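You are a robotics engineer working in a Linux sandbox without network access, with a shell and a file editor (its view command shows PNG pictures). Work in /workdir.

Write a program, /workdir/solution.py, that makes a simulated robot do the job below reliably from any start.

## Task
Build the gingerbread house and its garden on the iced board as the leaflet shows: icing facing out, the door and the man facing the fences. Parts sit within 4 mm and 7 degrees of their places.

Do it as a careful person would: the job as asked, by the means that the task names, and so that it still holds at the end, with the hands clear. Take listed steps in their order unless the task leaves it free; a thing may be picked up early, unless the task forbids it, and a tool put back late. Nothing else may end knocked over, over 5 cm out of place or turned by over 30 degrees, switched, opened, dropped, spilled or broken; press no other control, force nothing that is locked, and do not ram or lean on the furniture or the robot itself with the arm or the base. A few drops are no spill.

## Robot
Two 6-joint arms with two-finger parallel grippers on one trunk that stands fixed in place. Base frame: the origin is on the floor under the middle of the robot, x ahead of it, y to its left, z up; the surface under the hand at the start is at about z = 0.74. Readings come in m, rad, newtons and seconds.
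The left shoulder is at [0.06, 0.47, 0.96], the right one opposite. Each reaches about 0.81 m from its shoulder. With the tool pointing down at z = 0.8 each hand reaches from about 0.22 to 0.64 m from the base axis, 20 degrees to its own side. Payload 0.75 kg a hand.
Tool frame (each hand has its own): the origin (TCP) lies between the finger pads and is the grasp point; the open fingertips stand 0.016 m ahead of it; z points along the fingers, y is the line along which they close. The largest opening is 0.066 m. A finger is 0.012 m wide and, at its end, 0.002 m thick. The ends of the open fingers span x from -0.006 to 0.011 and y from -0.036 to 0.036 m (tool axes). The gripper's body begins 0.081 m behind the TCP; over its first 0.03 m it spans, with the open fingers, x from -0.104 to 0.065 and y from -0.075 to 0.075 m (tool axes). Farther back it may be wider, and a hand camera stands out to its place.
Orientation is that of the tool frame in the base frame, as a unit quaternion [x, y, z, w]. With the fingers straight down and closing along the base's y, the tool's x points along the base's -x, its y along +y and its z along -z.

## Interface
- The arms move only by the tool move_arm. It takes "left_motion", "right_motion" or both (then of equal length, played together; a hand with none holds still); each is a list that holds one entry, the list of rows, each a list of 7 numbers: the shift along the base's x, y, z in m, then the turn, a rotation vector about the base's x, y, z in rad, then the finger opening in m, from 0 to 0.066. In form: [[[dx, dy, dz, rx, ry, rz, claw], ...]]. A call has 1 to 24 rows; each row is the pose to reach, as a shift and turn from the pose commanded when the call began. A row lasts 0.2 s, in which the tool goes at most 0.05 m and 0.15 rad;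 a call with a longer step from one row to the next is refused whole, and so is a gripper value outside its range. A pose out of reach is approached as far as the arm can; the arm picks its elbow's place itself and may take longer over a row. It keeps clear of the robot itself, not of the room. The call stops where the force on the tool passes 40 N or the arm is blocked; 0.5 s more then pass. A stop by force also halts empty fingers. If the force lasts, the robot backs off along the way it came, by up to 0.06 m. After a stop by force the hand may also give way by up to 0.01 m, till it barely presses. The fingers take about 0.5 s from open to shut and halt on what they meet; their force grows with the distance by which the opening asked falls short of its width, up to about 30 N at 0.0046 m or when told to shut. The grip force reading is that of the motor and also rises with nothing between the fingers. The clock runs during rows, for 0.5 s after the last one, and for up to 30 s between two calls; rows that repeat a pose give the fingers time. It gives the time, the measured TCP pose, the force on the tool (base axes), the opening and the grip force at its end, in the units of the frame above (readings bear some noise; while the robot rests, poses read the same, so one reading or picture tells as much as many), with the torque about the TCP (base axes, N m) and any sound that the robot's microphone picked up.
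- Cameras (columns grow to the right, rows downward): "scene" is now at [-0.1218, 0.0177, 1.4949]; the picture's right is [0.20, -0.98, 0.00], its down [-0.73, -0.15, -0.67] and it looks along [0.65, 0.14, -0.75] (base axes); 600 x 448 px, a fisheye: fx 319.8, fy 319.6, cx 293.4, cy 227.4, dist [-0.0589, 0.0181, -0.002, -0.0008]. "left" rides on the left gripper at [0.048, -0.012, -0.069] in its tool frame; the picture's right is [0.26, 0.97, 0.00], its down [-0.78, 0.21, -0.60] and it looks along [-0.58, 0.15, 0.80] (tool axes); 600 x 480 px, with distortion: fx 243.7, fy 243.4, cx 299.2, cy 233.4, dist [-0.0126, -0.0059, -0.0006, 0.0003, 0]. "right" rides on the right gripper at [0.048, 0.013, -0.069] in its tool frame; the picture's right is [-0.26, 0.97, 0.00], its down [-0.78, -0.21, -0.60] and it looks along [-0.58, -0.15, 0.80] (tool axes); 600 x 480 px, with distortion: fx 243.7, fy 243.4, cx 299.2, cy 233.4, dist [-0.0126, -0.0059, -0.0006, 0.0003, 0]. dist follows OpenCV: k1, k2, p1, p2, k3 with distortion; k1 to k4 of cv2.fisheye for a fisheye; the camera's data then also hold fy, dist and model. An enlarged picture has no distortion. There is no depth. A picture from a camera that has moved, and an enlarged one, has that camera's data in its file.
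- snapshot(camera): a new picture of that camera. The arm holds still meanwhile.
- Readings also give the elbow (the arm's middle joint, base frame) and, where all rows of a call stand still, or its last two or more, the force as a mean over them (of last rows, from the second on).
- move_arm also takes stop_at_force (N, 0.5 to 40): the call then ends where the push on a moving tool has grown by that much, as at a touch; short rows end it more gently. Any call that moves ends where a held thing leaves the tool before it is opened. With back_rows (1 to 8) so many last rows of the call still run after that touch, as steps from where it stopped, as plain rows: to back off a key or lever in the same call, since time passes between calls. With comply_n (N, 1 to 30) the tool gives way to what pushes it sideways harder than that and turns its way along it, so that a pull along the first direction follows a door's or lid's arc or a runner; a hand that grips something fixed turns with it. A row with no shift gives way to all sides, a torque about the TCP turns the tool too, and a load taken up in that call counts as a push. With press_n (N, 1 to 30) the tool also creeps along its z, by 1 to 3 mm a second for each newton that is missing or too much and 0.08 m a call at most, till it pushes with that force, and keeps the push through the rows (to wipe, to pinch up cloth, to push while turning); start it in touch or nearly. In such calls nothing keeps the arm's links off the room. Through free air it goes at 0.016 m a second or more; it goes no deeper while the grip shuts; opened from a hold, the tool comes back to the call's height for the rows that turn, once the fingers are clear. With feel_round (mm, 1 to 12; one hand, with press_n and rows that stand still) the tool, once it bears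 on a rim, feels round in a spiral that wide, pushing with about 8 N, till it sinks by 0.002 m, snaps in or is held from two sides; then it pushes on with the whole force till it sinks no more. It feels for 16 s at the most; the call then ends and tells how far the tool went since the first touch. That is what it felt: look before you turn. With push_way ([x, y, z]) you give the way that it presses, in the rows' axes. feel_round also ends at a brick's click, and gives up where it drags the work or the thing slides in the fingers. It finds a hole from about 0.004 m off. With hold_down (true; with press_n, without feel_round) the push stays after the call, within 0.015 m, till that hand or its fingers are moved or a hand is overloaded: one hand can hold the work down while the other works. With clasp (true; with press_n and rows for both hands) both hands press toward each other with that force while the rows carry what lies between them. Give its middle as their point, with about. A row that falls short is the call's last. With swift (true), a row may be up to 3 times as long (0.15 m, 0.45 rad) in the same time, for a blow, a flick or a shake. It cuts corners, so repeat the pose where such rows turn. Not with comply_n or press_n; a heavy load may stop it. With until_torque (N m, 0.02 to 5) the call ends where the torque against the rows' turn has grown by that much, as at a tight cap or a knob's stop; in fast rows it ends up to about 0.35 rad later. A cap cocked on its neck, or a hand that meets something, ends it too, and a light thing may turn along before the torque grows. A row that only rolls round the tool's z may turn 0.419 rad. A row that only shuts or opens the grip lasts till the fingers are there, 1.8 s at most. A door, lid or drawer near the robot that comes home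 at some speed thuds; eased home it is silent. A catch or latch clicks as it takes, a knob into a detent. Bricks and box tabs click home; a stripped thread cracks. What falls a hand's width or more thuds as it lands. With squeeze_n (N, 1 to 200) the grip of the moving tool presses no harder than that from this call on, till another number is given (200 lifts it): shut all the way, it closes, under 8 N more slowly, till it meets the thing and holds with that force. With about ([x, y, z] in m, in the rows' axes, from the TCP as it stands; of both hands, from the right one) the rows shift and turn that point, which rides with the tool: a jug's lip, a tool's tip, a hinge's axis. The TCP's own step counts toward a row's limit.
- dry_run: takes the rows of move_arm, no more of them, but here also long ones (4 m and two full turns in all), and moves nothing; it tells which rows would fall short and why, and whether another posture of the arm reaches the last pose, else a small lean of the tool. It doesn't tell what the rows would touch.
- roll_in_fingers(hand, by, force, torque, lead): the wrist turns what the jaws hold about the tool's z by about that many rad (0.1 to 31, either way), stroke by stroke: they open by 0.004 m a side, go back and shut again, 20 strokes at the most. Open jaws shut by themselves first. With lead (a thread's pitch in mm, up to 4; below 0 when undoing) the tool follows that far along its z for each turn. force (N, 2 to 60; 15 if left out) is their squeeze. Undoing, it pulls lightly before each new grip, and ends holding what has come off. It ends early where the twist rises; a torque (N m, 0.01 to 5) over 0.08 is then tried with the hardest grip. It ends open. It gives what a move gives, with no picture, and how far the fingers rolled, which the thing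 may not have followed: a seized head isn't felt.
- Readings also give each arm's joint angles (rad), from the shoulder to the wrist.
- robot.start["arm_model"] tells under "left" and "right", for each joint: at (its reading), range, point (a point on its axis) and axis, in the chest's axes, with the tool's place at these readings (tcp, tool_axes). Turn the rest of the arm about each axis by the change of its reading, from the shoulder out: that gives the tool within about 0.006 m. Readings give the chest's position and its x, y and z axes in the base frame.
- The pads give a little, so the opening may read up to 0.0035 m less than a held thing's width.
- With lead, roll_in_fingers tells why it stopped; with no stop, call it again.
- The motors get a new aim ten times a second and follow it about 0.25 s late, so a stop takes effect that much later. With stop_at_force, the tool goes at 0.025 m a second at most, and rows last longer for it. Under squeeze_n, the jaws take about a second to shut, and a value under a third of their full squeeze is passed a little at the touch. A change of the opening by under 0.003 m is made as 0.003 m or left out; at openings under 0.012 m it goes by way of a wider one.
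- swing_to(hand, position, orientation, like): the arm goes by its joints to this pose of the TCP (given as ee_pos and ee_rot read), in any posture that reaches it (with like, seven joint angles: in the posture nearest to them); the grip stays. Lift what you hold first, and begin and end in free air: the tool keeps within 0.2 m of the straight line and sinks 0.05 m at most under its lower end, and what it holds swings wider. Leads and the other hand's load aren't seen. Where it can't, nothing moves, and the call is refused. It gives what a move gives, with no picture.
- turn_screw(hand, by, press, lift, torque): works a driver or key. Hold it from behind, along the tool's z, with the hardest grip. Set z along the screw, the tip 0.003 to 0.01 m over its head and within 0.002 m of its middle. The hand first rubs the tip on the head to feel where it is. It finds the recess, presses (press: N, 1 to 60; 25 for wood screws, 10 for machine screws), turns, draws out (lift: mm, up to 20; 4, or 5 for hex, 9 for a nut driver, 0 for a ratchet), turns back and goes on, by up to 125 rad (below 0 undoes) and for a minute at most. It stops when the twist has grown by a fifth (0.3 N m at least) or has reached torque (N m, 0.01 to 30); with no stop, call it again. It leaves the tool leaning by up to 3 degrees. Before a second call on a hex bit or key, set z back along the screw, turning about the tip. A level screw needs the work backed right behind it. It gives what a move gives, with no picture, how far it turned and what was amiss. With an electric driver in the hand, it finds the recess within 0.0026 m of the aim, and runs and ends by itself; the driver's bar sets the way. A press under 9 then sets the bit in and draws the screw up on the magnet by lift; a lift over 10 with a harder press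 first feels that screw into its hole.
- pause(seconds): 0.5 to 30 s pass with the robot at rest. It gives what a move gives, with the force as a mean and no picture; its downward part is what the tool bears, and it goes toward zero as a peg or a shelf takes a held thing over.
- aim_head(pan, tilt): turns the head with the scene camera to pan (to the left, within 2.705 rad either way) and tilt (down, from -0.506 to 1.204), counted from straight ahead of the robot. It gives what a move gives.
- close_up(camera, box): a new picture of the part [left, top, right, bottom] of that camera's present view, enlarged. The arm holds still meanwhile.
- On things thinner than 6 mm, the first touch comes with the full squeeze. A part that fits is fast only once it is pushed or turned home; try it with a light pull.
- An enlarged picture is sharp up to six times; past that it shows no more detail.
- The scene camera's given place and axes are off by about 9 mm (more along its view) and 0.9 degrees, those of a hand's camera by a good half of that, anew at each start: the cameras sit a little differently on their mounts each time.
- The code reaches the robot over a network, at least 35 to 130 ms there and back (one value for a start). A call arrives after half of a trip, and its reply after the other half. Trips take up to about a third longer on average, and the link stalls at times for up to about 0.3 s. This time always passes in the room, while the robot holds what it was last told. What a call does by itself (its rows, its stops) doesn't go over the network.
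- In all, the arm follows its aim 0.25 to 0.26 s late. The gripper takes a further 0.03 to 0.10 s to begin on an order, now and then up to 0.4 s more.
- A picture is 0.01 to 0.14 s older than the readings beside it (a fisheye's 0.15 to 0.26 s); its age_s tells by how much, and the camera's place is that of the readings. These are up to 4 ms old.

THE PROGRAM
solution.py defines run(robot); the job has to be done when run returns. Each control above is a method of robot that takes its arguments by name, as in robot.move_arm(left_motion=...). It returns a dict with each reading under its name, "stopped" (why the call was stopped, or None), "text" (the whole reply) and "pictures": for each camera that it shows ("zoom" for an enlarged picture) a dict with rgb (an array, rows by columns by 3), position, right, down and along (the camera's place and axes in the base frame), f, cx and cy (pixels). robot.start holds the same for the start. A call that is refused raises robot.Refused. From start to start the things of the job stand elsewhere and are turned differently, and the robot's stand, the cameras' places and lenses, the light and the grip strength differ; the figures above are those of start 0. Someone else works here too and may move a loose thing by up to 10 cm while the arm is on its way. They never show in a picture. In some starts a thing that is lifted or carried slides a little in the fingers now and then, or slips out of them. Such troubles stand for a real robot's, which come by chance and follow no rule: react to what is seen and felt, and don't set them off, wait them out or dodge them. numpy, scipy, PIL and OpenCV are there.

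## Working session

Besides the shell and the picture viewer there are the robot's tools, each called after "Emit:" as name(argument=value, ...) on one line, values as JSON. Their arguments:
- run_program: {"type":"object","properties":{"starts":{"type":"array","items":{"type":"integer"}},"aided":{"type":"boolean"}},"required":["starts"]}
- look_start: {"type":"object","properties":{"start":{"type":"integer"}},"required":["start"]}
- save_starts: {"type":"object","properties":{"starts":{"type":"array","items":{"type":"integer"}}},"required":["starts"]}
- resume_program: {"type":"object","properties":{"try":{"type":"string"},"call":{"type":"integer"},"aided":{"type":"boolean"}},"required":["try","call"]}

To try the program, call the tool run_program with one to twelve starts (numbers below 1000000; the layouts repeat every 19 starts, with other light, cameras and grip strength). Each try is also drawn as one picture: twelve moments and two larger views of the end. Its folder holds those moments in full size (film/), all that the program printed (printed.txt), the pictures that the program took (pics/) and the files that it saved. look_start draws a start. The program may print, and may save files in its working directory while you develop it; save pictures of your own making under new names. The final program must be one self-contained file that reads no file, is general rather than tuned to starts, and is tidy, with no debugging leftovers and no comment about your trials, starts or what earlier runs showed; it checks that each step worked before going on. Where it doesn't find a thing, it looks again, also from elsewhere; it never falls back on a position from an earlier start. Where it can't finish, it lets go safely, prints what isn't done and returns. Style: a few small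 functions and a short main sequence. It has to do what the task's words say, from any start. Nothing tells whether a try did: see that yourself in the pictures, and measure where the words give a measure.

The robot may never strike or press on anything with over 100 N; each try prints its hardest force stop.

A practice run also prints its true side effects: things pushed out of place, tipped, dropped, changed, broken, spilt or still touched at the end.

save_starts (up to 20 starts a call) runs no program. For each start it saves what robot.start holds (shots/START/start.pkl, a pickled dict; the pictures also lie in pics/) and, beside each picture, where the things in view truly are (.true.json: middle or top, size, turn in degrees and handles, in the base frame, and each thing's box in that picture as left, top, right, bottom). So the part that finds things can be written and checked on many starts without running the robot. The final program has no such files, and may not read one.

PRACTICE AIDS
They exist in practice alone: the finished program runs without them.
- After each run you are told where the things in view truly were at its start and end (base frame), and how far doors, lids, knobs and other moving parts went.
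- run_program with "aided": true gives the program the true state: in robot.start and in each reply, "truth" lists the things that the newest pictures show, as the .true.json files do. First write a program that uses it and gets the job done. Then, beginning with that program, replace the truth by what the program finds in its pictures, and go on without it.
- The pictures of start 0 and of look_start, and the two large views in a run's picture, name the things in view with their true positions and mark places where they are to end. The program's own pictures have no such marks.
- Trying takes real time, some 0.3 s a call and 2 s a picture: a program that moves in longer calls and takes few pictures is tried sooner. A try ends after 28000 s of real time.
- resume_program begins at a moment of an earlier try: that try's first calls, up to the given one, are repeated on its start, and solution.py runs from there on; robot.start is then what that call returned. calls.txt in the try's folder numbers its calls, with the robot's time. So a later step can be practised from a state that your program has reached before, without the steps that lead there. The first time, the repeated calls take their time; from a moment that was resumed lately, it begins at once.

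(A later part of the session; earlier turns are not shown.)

```bash
cd /workdir && wc -l src/*.py && cat src/a_geo.py src/b_shapes.py
```

```text
  230 src/a_geo.py
  273 src/b_shapes.py
  280 src/c_eye.py
  228 src/d_arm.py
  178 src/e_world.py
  202 src/f_plan.py
  309 src/g_skills.py
 1700 total
"""Builds the gingerbread house and its garden.

Models of the parts are matched to the pictures. A Kalman filter turns the matches into the poses of the parts
and the errors of the arms and cameras. For each part a planner then picks grips, with a hand-over or a stop on
the way where one arm can't do it all, and each step is checked before the next is planned.
"""
import functools
import itertools
from collections import namedtuple

import cv2
import numpy as np
from scipy.sparse.csgraph import dijkstra
from scipy.spatial import ConvexHull
from scipy.spatial.distance import cdist
from scipy.spatial.transform import Rotation

MM, DEG = 0.001, np.pi / 180
X, Y, Z = np.eye(3)
HERE = np.eye(4)
TABLE = 0.74


class Trouble(Exception):
    """A step didn't go as planned."""


# ---------------------------------------------------------------- poses (4 x 4) and twists (shift, turn)

def norm(v):
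    return np.linalg.norm(v, axis=-1)


def unit(v):
    return np.asarray(v, float) / np.maximum(norm(v), 1e-12)[..., None]


def rot(v):
    return cv2.Rodrigues(np.asarray(v, float))[0]


def rotvec(R):
    return Rotation.from_matrix(R).as_rotvec()


def pose(p=(0, 0, 0), R=np.eye(3)):
    T = np.eye(4)
    T[:3, :3], T[:3, 3] = R, p
    return T


def at(x=0, y=0, z=0, yaw=0):
    """A pose given in mm and degrees."""
    return pose(np.array([x, y, z]) * MM, rot(Z * yaw * DEG))


def turn(axis, angles):
    """The poses that are turned by these angles about the axis 0, 1 or 2."""
    T = np.tile(HERE, (*np.shape(angles), 1, 1))
    i, j = (axis + 1) % 3, (axis + 2) % 3
    T[..., i, i] = T[..., j, j] = np.cos(angles)
    T[..., j, i], T[..., i, j] = np.sin(angles), -np.sin(angles)
    return T


def inv(T):
    return np.linalg.inv(T)


def apply(T, points):
    """Points carried by a pose, or by each of a row of poses."""
    return np.asarray(points) @ T[..., :3, :3].swapaxes(-1, -2) + (T[:3, 3] if T.ndim == 2 else T[:, None, :3, 3])


def axes(z, y):
    """The axes with this z, and with y as near to this y as can be."""
    z = unit(z)
    y = unit(np.asarray(y) - z * np.dot(y, z))
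    return np.column_stack([np.cross(y, z), y, z])


def nudge(twist):
    return pose(twist[:3], rot(twist[3:]))


def twist_of(T):
    return np.r_[T[:3, 3], rotvec(T[:3, :3])]


def adjoint(T):
    """Carries a twist from the frame T into the frame that T is given in."""
    R = T[:3, :3]
    return np.block([[R, np.cross(T[:3, 3], R.T).T], [np.zeros((3, 3)), R]])


def spread(mm, degrees, T=HERE):
    """The covariance of a twist that has these standard deviations in the frame T."""
    root = adjoint(T) * np.r_[np.broadcast_to(mm, 3) * MM, np.broadcast_to(degrees, 3) * DEG]
    return root @ root.T


def step_between(A, B):
    """The shift and the turn, in the base's axes, that lead from one pose to another."""
    return np.r_[B[:3, 3] - A[:3, 3], rotvec(B[:3, :3] @ A[:3, :3].T)]


def blend(A, B, share):
    step = share * step_between(A, B)
    return pose(A[:3, 3] + step[:3], rot(step[3:]) @ A[:3, :3])


# ---------------------------------------------------------------- solids made of coloured convex pieces

class Solid:
    def __init__(self, pieces):
        """pieces: pairs of corner points in mm and a colour."""
        self.hulls, edges, corners = [], [], []
        for points, _ in pieces:
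            hull = ConvexHull(np.asarray(points, float) * MM)
            base = sum(map(len, corners))
            corners.append(hull.points)
            self.hulls.append(hull.equations[np.unique(hull.equations.round(6), axis=0, return_index=True)[1]])
            for i, k in itertools.product(range(len(hull.simplices)), range(3)):
                j = hull.neighbors[i, k]
                if i < j and hull.equations[i, :3] @ hull.equations[j, :3] < 0.9999:
                    edges.append((np.delete(hull.simplices[i], k) + base, hull.equations[[i, j]]))
        self.corners, self.planes = np.vstack(corners), np.vstack(self.hulls)
        self.counts = np.array([len(planes) for planes in self.hulls])
        self.colours = np.array([colour for _, colour in pieces], float)
        self.ends, self.faces = (np.array(v) for v in zip(*edges))
        self.low, self.high = (np.array([f(c, 0) for c in corners]) for f in (np.min, np.max))
        self.centre = (self.low.min(0) + self.high.max(0)) / 2
        self.radius = norm(self.corners - self.centre).max()

    def points(self):
        """Points strewn along the edges."""
        gap = max(4 * MM, self.radius / 14)
        points = np.vstack([np.linspace(a, b, int(norm(b - a) / gap) + 2) for a, b in self.corners[self.ends]])
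        points = points[np.argsort(-norm(points - self.centre))]
        return points[np.unique((points / (0.7 * gap)).round(), axis=0, return_index=True)[1]]

    def cast(self, eye, rays):
        """For rays from the eye: how far along them the solid is hit, and the normal and colour there."""
        depth, normal, colour = np.full(len(rays), np.inf), np.zeros(rays.shape), np.zeros(rays.shape)
        near = np.flatnonzero(norm(np.cross(rays, self.centre - eye)) < self.radius * norm(rays))
        enter, leave = 0, np.inf
        for k in range(3):
            a, b = (np.outer(1 / (rays[near, k] + 1e-12), v[:, k] - eye[k]) for v in (self.low, self.high))
            enter, leave = np.maximum(enter, np.minimum(a, b)), np.minimum(leave, np.maximum(a, b))
        ray, piece = np.nonzero(enter <= leave)
        if not len(ray):
            return depth, normal, colour
        ray, counts = near[ray], self.counts[piece]
        first = np.cumsum(counts) - counts
        index = np.repeat(np.cumsum(self.counts)[piece] - counts - first, counts) + np.arange(counts.sum())
        planes = self.planes[index]
        slope = np.einsum('ij,ij->i', planes[:, :3], np.repeat(rays[ray], counts, 0)) + 1e-12
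        t = -(planes[:, :3] @ eye + planes[:, 3]) / slope
        enter = np.maximum.reduceat(np.where(slope < 0, t, -np.inf), first)
        leave = np.minimum.reduceat(np.where(slope > 0, t, np.inf), first)
        face = np.maximum.reduceat(np.where(t == np.repeat(enter, counts), index, 0), first)
        hits = np.flatnonzero((enter < leave) & (enter > 0))
        hits = hits[np.argsort(-enter[hits])]
        depth[ray[hits]], normal[ray[hits]] = enter[hits], self.planes[face[hits], :3]
        colour[ray[hits]] = self.colours[piece[hits]]
        return depth, normal, colour

    def lines(self, eye):
        """The edges that can show from the eye: outlines of the pieces, and creases that face it."""
        facing = self.faces[:, :, :3] @ eye + self.faces[:, :, 3] > 0
        crease = np.einsum('ij,ij->i', self.faces[:, 0, :3], self.faces[:, 1, :3]) < 0.85
        return self.ends[(facing[:, 0] != facing[:, 1]) | (facing[:, 0] & crease)]

    def distance(self, points, within):
        """A lower bound of each point's distance from the solid, worked out up to `within`."""
        def inside(p, low, high):
            return np.flatnonzero(functools.reduce(np.logical_and, (
                np.abs(p[:, k] - (low[k] + high[k]) / 2) < (high[k] - low[k]) / 2 + within for k in range(3))))

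        result = np.full(len(points), float(within))
        near = inside(points, self.low.min(0), self.high.max(0))
        points = points[near]
        for planes, low, high in zip(self.hulls, self.low, self.high) if len(near) else ():
            close = inside(points, low, high)
            if len(close):
                boxed = norm(points[close] - points[close].clip(low, high))
                sided = (planes[:, :3] @ points[close].T + planes[:, 3:]).max(0)
                result[near[close]] = np.minimum(result[near[close]], np.where(boxed > 0, np.maximum(boxed, sided), sided))
        return result


def clearance(solid, poses, others, within, room=None):
    """How near a solid comes to the others (solid, pose) at each of its poses, or the lesser `room` known."""
    room = np.full(len(poses), float(within)) if room is None else room.copy()
    for other, T in others:
        local = inv(T) @ poses
        reach = solid.radius + within
        near = np.flatnonzero((other.distance(apply(local, [solid.centre])[:, 0], reach) < reach) & (room > 0))
        for batch in np.array_split(near, len(near) // 100 + 1) if len(near) else ():
            for a, b, between in (solid, other, local[batch]), (other, solid, inv(local[batch])):
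                gaps = b.distance(apply(between, a.points).reshape(-1, 3), within)
                room[batch] = np.minimum(room[batch], gaps.reshape(len(batch), -1).min(1))
    return room


def box(x0, x1, y0, y1, z0, z1):
    return np.array(list(itertools.product((x0, x1), (y0, y1), (z0, z1))), float)


def slab(outline, y0=-4, y1=4):
    """A convex outline (x, z), drawn out along y."""
    return np.array([(x, y, z) for x, z in outline for y in (y0, y1)], float)


def arc(x, y, r, start=0, end=360, n=16):
    return [(x + r * np.cos(a), y + r * np.sin(a)) for a in np.linspace(start, end, n + 1) * DEG]


def lathe(x, y, profile, n=20):
    """A convex profile (radius, z), turned about the upright through x, y."""
    return np.array([(*p, z) for r, z in profile for p in arc(x, y, r, n=n)[1:]])


def both_sides(outline):
    return [(side * x, z) for x, z in outline for side in (1, -1)]


def mirrored(points):
    return [np.asarray(points, float) * (side, 1, 1) for side in (1, -1)]


# ---------------------------------------------------------------- the kit (mm; x to the right, y to the back, z up)

WALL, CLOTH, PLATE, ICING = (170, 165, 155), (88, 113, 136), (200, 203, 205), (236, 228, 214)
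BISCUIT, WOOD, WAFER, COCOA = (178, 104, 55), (205, 165, 108), (200, 170, 100), (80, 45, 25)
RED, YELLOW, GREEN, BLUE = (180, 36, 42), (215, 168, 30), (45, 130, 48), (45, 95, 180)
PINK, PAPER, DARK, BLACK = (238, 175, 190), (205, 203, 197), (45, 32, 30), (42, 42, 42)
SPINS = turn(2, np.arange(0, 360, 15) * DEG)
LYING = turn(0, np.array([-90, 90]) * DEG)

# Where a part can be gripped: the point between the pads, the line along which they close, the width there,
# how far the fingertips reach past the point, and how much worse this grip is than the best.
Pinch = namedtuple('Pinch', 'point axis width depth cost')


class Kind:
    """body: its pieces; icing: pieces that only show; turns: the turns that leave it the same;
    rests: how it can lie; steady: it always stands level on the table."""

    def __init__(self, name, body, icing=(), pinches=(), turns=HERE[None], rests=LYING, steady=False):
        self.name, self.pinches, self.turns, self.steady = name, pinches, turns, steady
        self.core, self.look = Solid(body), Solid([*body, *icing])
        self.round = len(turns) >= len(SPINS)
        self.rests = [pose([*-apply(T, self.core.centre)[:2], -apply(T, self.core.corners)[:, 2].min()]) @ T
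                      for T in (HERE[None] if steady else rests)]


def socket(x, y, half_x, base, colour, floor, half_y=4, wall=5.5, height=12.4):
    """A slot: four walls that are chamfered inside at the top, and its floor."""
    profile = (0.5, 0), (0.5, height - 2.4), (3, height), (0.5 + wall, height), (0.5 + wall, 0)
    corners = (1, 1), (1, -1), (-1, -1), (-1, 1), (1, 1)
    walls = [[(x + i * (half_x + out), y + j * (half_y + out), base + z) for out, z in profile for i, j in pair]
             for pair in itertools.pairwise(corners)]
    bottom = box(x - half_x - 0.5, x + half_x + 0.5, y - half_y - 0.5, y + half_y + 0.5, base - 1, base + 0.5)
    return [(points, colour) for points in walls] + [(bottom, floor)]


def sweet(x, y, z, r, colour):
    return lathe(x, y, [(0.8 * r, z), (r, z + 0.2 * r), (0.75 * r, z + 0.42 * r), (0.3 * r, z + 0.56 * r)], 12), colour


def stud(x, z, r, colour):
    """A sweet on a part's front."""
    return sweet(x, z, 4.1, r, colour)[0][:, [0, 2, 1]] * (1, -1, 1), colour


def piping(path, r=1.3, colour=ICING):
    """A line of icing on a part's front."""
    section = (1, 0), (1, 0.5), (0.45, 1.1), (-0.45, 1.1), (-1, 0.5), (-1, 0)
    lines = [(a, b, unit(b - a)[::-1] * (r, -r)) for a, b in itertools.pairwise(np.array(path, float))]
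    return [([(p[0] + s * n[0], -4 - h * r, p[1] + s * n[1]) for p in (a, b) for s, h in section], colour)
            for a, b, n in lines]


def by_faces(middle, points):
    """Pinches across a flat part's faces; they are the better, the nearer they lie over its middle."""
    return [Pinch((side * x, 0, z), Y, 8, 7, 0.02 * x + 0.01 * abs(z - middle))
            for x, z in points for side in ((1, -1) if x else (1,))]


def by_edges(x, z, axis, width, cost):
    return [Pinch((x, 0, z), axis, width, depth, cost + extra) for depth, extra in ((7, 0), (2, 1))]


def iced_board():
    def bevelled(x, y0, y1, z0, z1, bevel):
        return np.vstack([box(-x, x, y0, y1, z0, z1 - bevel), box(bevel - x, x - bevel, y0 + bevel, y1 - bevel, z0, z1)])

    body = [(bevelled(149.8, -111.8, 111.8, 0, 11.8, 1.5), PLATE), (bevelled(46.5, -6.5, 76.5, 11.8, 26.6, 2.5), ICING)]
    body += socket(0, 35, 55, 12, ICING, DARK, 50, 7, 14.5) + socket(0, -58, 14, 12, ICING, DARK)
    for side in 1, -1:
        body += socket(side * 115, 60, 9, 12, ICING, DARK) + socket(side * 50, -94, 28, 12, ICING, DARK)
        body += [(lathe(side * 112, -40, [(13.6, 11.8), (7.9, 30.7)]), GREEN)]
    icing = [(box(-150.1, 150.1, -108, 108, 0, 9.6), RED), (box(-146, 146, -112.1, 112.1, 0, 9.6), RED)]
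    icing += [sweet(x, y, 11.8, 4.1, colour) for x, y, colour in
              ((-6, -78, RED), (5, -86, GREEN), (-5, -95, YELLOW), (5, -104, BLUE), (4, -40, PINK))]
    return Kind('iced board', body, icing, steady=True)


def stand(name, half_x, half_y, slots, more=()):
    sockets = [piece for kind, x, y in slots for piece in socket(x, y, half_width(kind), 10, WOOD, (110, 80, 50))]
    return Kind(name, [(box(-half_x, half_x, -half_y, half_y, 0, 10), WOOD), *sockets, *more], steady=True)


def half_width(kind):
    """Half the width of a flat part's foot."""
    return kind.core.corners[kind.core.corners[:, 2] < MM, 0].max() / MM


def gable(name, icing):
    down, out = unit([1, -1]), unit([1, 1])
    foot = np.array([0, APEX]) + PEG * down
    peg = slab([foot + s * w * down + h * out for w, h in ((6.4, -1), (6.4, 8), (4.8, 11.7)) for s in (1, -1)])
    body = [slab([*both_sides([(55, 0), (55, APEX - 55)]), (0, APEX)]), *mirrored(peg)]
    border = piping([(-50.3, 18.2), (-50.3, 64.4), (0, 113.7), (50.3, 64.4), (50.3, 18.2)])
    pinches = by_faces(75, [(0, 104), (0, 78), (26, 78), (42, 54), (42, 28), (0, 12), (30, 12)])
    pinches += [pinch for s in (1, -1) for pinch in by_edges(s * (foot[0] + 3.5), foot[1] + 3.5, unit([s, 0, -1]), 13, 7)]
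    return Kind(name, [(points, BISCUIT) for points in body], border + icing, pinches)


def door_gable():
    icing = [(slab([(15.2, 17.6), *arc(0, 48.5, 15.2, 0, 180, 8), (-15.2, 17.6)], -4.6, -3.9), RED)]
    icing += piping([(16.2, 18.2), *arc(0, 48.5, 16.2, 0, 180, 8), (-16.2, 18.2)]) + piping(arc(0, 86.8, 8, n=10), 1.8, GREEN)
    icing += [stud(x, 29 + 14.1 * k, 3.9, colour) for x in (33, -33) for k, colour in enumerate((YELLOW, GREEN, PINK))]
    return gable('door gable', icing)


def window_gable():
    icing = piping(arc(0, 58.6, 18)) + piping([(-18, 58.6), (18, 58.6)], 1.1) + piping([(0, 40.6), (0, 76.6)], 1.1)
    return gable('window gable', icing + [stud(0, 58.6, 3.6, YELLOW)] + [stud(x, 27, 3.9, BLUE) for x in (-30, -10, 10, 30)])


def side_wall():
    icing = [(box(x - 11, x + 11, -4.3, -3.9, 23, 47), YELLOW) for x in (-19, 19)]
    for x, k in itertools.product((-19, 19), (-1, 0, 1)):
        icing += piping([(x - 11, 35 + 12 * k), (x + 11, 35 + 12 * k)], 1) + piping([(x + 11 * k, 23), (x + 11 * k, 47)], 1)
    pinches = by_faces(45, [(0, 50), (0, 34), (10, 56), (21, 56), (31, 55), (31, 28), (0, 12)]) + by_edges(0, 31.5, Z, 63, 5)
    return Kind('side wall', [(box(-41, 41, -4, 4, 0, 63), BISCUIT)], icing, pinches)


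def tree():
    tiers = [(23.9, 18), (11.2, 40.3)], [(18.6, 40.3), (7.5, 60.7)], [(12.7, 60.7), (0.8, 85)]
    body = [(slab(both_sides(outline)), BISCUIT) for outline in ([(9, 0), (9, 18)], *tiers)]
    icing = [(slab(both_sides([(max(x - 1.1, 0.1), min(z, 83)) for x, z in tier]), -4.3, -3.9), GREEN) for tier in tiers]
    icing += [stud(x, z, 2.3, colour) for x, z, colour in ((-1, 65, RED), (5, 46, PINK), (-7, 29, YELLOW), (11, 24, RED))]
    return Kind('tree', body, icing, by_faces(48, [(0, 64), (0, 47), (0, 28), (10, 25), (0, 10)]) + by_edges(0, 9, X, 18, 3))


def man():
    outlines = (both_sides([(14, 0), (14, 8.5), (11, 35)]), arc(0, 58.3, 10.7)[1:],
                both_sides([(21.8, 35), (23, 44.7), (11, 46.8), (4, 48.8)]))
    icing = [stud(0, 24.8 + 8.1 * k, 2.5, colour) for k, colour in enumerate((RED, GREEN, RED))]
    icing += [stud(x, 60.6, 1.6, ICING) for x in (-4, 4)] + piping(arc(0, 57.3, 5.5, 205, 335, 3), 1)
    pinches = by_faces(45, [(0, 58), (0, 41), (14, 40), (0, 16)])
    pinches += by_edges(0, 58.3, X, 21, 0.8) + by_edges(0, 41, X, 46, 1.2) + by_edges(0, 24, X, 24, 2)
    return Kind('man', [(slab(outline), BISCUIT) for outline in outlines], icing, pinches)


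def fence():
    body = [box(-28, 28, -4, 4, 0, 30.2), *(slab([(x - 7, 30.2), (x + 7, 30.2), (x, 42)]) for x in (-21, -7, 7, 21))]
    icing = [(box(-26.4, 26.4, -4.2, 4.2, z - 1.9, z + 1.9), COCOA) for z in (19.4, 28.7)]
    pinches = by_faces(25, [(0, 25), (7, 27), (19, 26), (0, 10)]) + by_edges(0, 21, X, 56, 2)
    return Kind('fence', [(points, WAFER) for points in body], icing, pinches, SPINS[::12])


def roof():
    plate = mirrored(box(7.8, 47.5, -66, 66, 0, 8)) + [box(-7.8, 7.8, *y, 0, 8) for y in ((-66, -51), (-41, 41), (51, 66))]
    body = [(points, BISCUIT) for points in plate] + [(lathe(0, 0, [(10.9, 8), (10.9, 25.5), (9, 27.5)]), PINK)]
    icing = [sweet(s * 31, s * (2.5 - k) * 20.6, 8, 3.5, (YELLOW, GREEN, RED)[k % 3]) for s in (1, -1) for k in range(6)]
    pinches = [Pinch((0, 0, 20), T[:3, 0], 22, 7, 0) for T in SPINS[:12]]
    pinches += [Pinch((x, y, 4), Z, 8, 6, 4) for x, y in ((36, 0), (24, 57), (-24, 57))]
    rests = [HERE, *(turn(1, np.array([150, 210]) * DEG)), *(turn(0, np.array([160]) * DEG))]
    return Kind('roof', body, icing, pinches, SPINS[::12], rests)


def lollipop(name, colour):
    head = lathe(0, 0, [(r, 63.4 + z) for r, z in arc(0, 0, 11.4, -80, 80, 8)], 16)
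    body = [(head, colour), (lathe(0, 0, [(12.3, 61.2), (12.3, 65.6)], 16), colour),
            (lathe(0, 0, [(1.1, 0), (2.2, 1.8), (2.2, 63)], 12), ICING)]
    pinches = [Pinch((0, 0, 63.4), X, 24, 6, 0), Pinch((0, 0, 38), X, 4.4, 4, 2.5), Pinch((0, 0, 22), X, 4.4, 4, 3)]
    pinches += [Pinch((0, 0, 63.4), unit([1, 0, slant]), 23, 6, 1.5) for slant in (0.7, -0.7)]
    return Kind(name, body, (), pinches, SPINS, turn(0, np.array([81, 91, 102, 118, 139]) * DEG))


def candy_stick():
    pinches = [Pinch((0, 0, z), X, 13, 3.5, 0.03 * z) for z in (0, 22, 45)]
    body = [(lathe(0, 0, [(6.5, -63), (6.5, 63)]), (215, 208, 200))]
    return Kind('candy stick', body, (), pinches, np.vstack([SPINS, SPINS @ turn(0, np.pi)]), LYING[:1])


def candy_rest():
    blocks = [p for y in (-45, 45) for p in mirrored(slab([(0, 0), (16, 0), (16, 13), (6.6, 13), (0, 10)], y - 4, y + 4))]
    return Kind('candy rest', [(points, WOOD) for points in (box(-16, 16, -51.4, 51.4, 0, 4), *blocks)], steady=True)


def leaflet():
    sheet = apply(turn(0, -LEAN * DEG), box(-210, 210, 0, 2, 0, 303))
    return Kind('leaflet', [(sheet, PAPER)], steady=True)


APEX, PEG, LEAN = 120.8, 48, 29
DOOR, WINDOW, SIDE, TREE, MAN, FENCE = door_gable(), window_gable(), side_wall(), tree(), man(), fence()
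ROOF, CANDY, RED_LOLLY, YELLOW_LOLLY = roof(), candy_stick(), lollipop('red lollipop', RED), lollipop('yellow lollipop', YELLOW)
WALL_SLOTS = (SIDE, 0, -105), (SIDE, 0, -35), (DOOR, 0, 35), (WINDOW, 0, 105)
TRIM_SLOTS = (FENCE, -42, -85), (FENCE, 42, -85), (MAN, 0, 0), (TREE, -42, 85), (TREE, 42, 85)
HOLDERS = [(lathe(x, 0, [(8.9, 10), (8.9, 26.4)]), WOOD) for x in (-64, 64)]
BOARD, LEAFLET = iced_board(), leaflet()

# The things that hold parts at first, with their parts.
STANDS = {
    stand('wall stand', 66, 125, WALL_SLOTS): [(kind, at(x, y, 10.5)) for kind, x, y in WALL_SLOTS],
    stand('trimmings stand', 88, 110, TRIM_SLOTS, HOLDERS): [(kind, at(x, y, 10.5)) for kind, x, y in TRIM_SLOTS],
    candy_rest(): [(CANDY, at(z=18.5) @ LYING[0])],
}
LOOSE = ROOF, ROOF, RED_LOLLY, YELLOW_LOLLY

# A part's place on the board, and the way into it: the shifts (mm) through which it comes, from the one at which
# it is let go back to the first. lean is how it is held there, and cost what that costs.
Place = namedtuple('Place', 'kind local way lean cost', defaults=(HERE, 0))


def straight(way, depth):
    return np.outer([0, depth + 3, depth + 28], way)


def slot(kind, x, y, yaw=0):
    return Place(kind, at(x, y, 12.5, yaw), straight(Z, 14))


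def between_gables(side):
    return Place(SIDE, at(side * 51, 35, 12.5, side * 90), np.array([(0, 0, 0), (0, 0, 18), (side * 12, 0, 20), (side * 24, 0, 43)]))


def on_pegs(side):
    local = at(0, 35, 12.5 + APEX) @ turn(1, side * 45 * DEG) @ at(side * PEG)
    return Place(ROOF, local, straight(local[:3, 2], 12))


def in_gumdrop(kind, side):
    return Place(kind, at(side * 112, -40, 13), straight(Z, 18))


def leanings(place):
    """The ways to fill a place. A wall that the hand can't reach upright is set into its groove leaning outward
    or inward; the opened fingers then push it upright, and it slides home."""
    yield place
    for angle in {SIDE: (6, 11, 16), DOOR: (4, -4), WINDOW: (4, -4)}.get(place.kind, ()):
        rise, out = 0.62 * abs(angle), -56 * np.sin(angle * DEG) * place.local[:3, 1]
        way = place.way + out - np.outer(np.arange(len(place.way)) > 0, Z) * rise
        yield place._replace(way=way, lean=at(z=56 + rise) @ turn(0, angle * DEG) @ at(z=-56), cost=1 + abs(angle) / 6)


STEPS = [
    [slot(WINDOW, 0, 81, 180), slot(DOOR, 0, -11)],
    [between_gables(-1), between_gables(1)],
    [on_pegs(1), on_pegs(-1)],
    [Place(CANDY, at(0, 35, 12.5 + APEX + 8.6) @ LYING[0], straight(Z, 5))],
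    [slot(TREE, -115, 60), slot(TREE, 115, 60), in_gumdrop(RED_LOLLY, -1), in_gumdrop(YELLOW_LOLLY, 1)],
    [slot(MAN, 0, -58), slot(FENCE, -50, -94), slot(FENCE, 50, -94)],
]
YARD = Place(ROOF, at(0, -81, 24.4, 90), straight(Z, 5))  # a roof can lie on the empty front sockets


# ---------------------------------------------------------------- the robot's shape (mm)

TIP = 16.4


def finger_middle(z):
    """The tool's x of the fingers' middle line at the tool's z."""
    return 3.2 + 0.083 * (z - TIP)


@functools.cache
def fingers(gap):
    stations = ((TIP, 5, 5, -0.1, 1.4), (-33.5, 19.5, 18.7, 5.1, 24), (-48, 23, 23, 6.2, 27), (-60, 23, 23, 7.9, 27))
    rings = [[(finger_middle(z) + s * w, gap / 2 + y, z) for w, y in ((w0, y0), (w1, y1)) for s in (1, -1)]
             for z, w0, w1, y0, y1 in stations]
    return Solid([(np.vstack(part) * (1, side, 1), BLACK) for part in (rings[:2], rings[1:]) for side in (1, -1)])


def palm(side):
    pieces = (box(-22, 22, -76, 76, -104, -75), box(-20, 20, -45, 45, -76, -60), box(-40, 24, -45, 45, -140, -104),
              box(-118, -40, -24, 24, -142, -93), box(-38, 38, -42, 42, -215, -140))
    camera = box(20, 66, -12 * side - 10, -12 * side + 10, -104, -72)
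    return Solid([(points, BLACK) for points in pieces]), Solid([(camera, BLACK)])


FOREARM = Solid([(box(-38, 38, -44, 44, -30, 310), BLACK)])
UPPER_ARM = Solid([(np.vstack([box(-40, 40, -50, 50, 0, 300), box(40, 95, -50, 50, 260, 335)]), BLACK)])
TRUNK = Solid([(points, BLACK) for points in (box(-200, 180, -620, 620, 700, 835), box(-200, 195, -620, 620, 700, 800),
                                              *(lathe(60, y, [(100, 835), (65, 1000)], 8) for y in (-470, 470)))])
```

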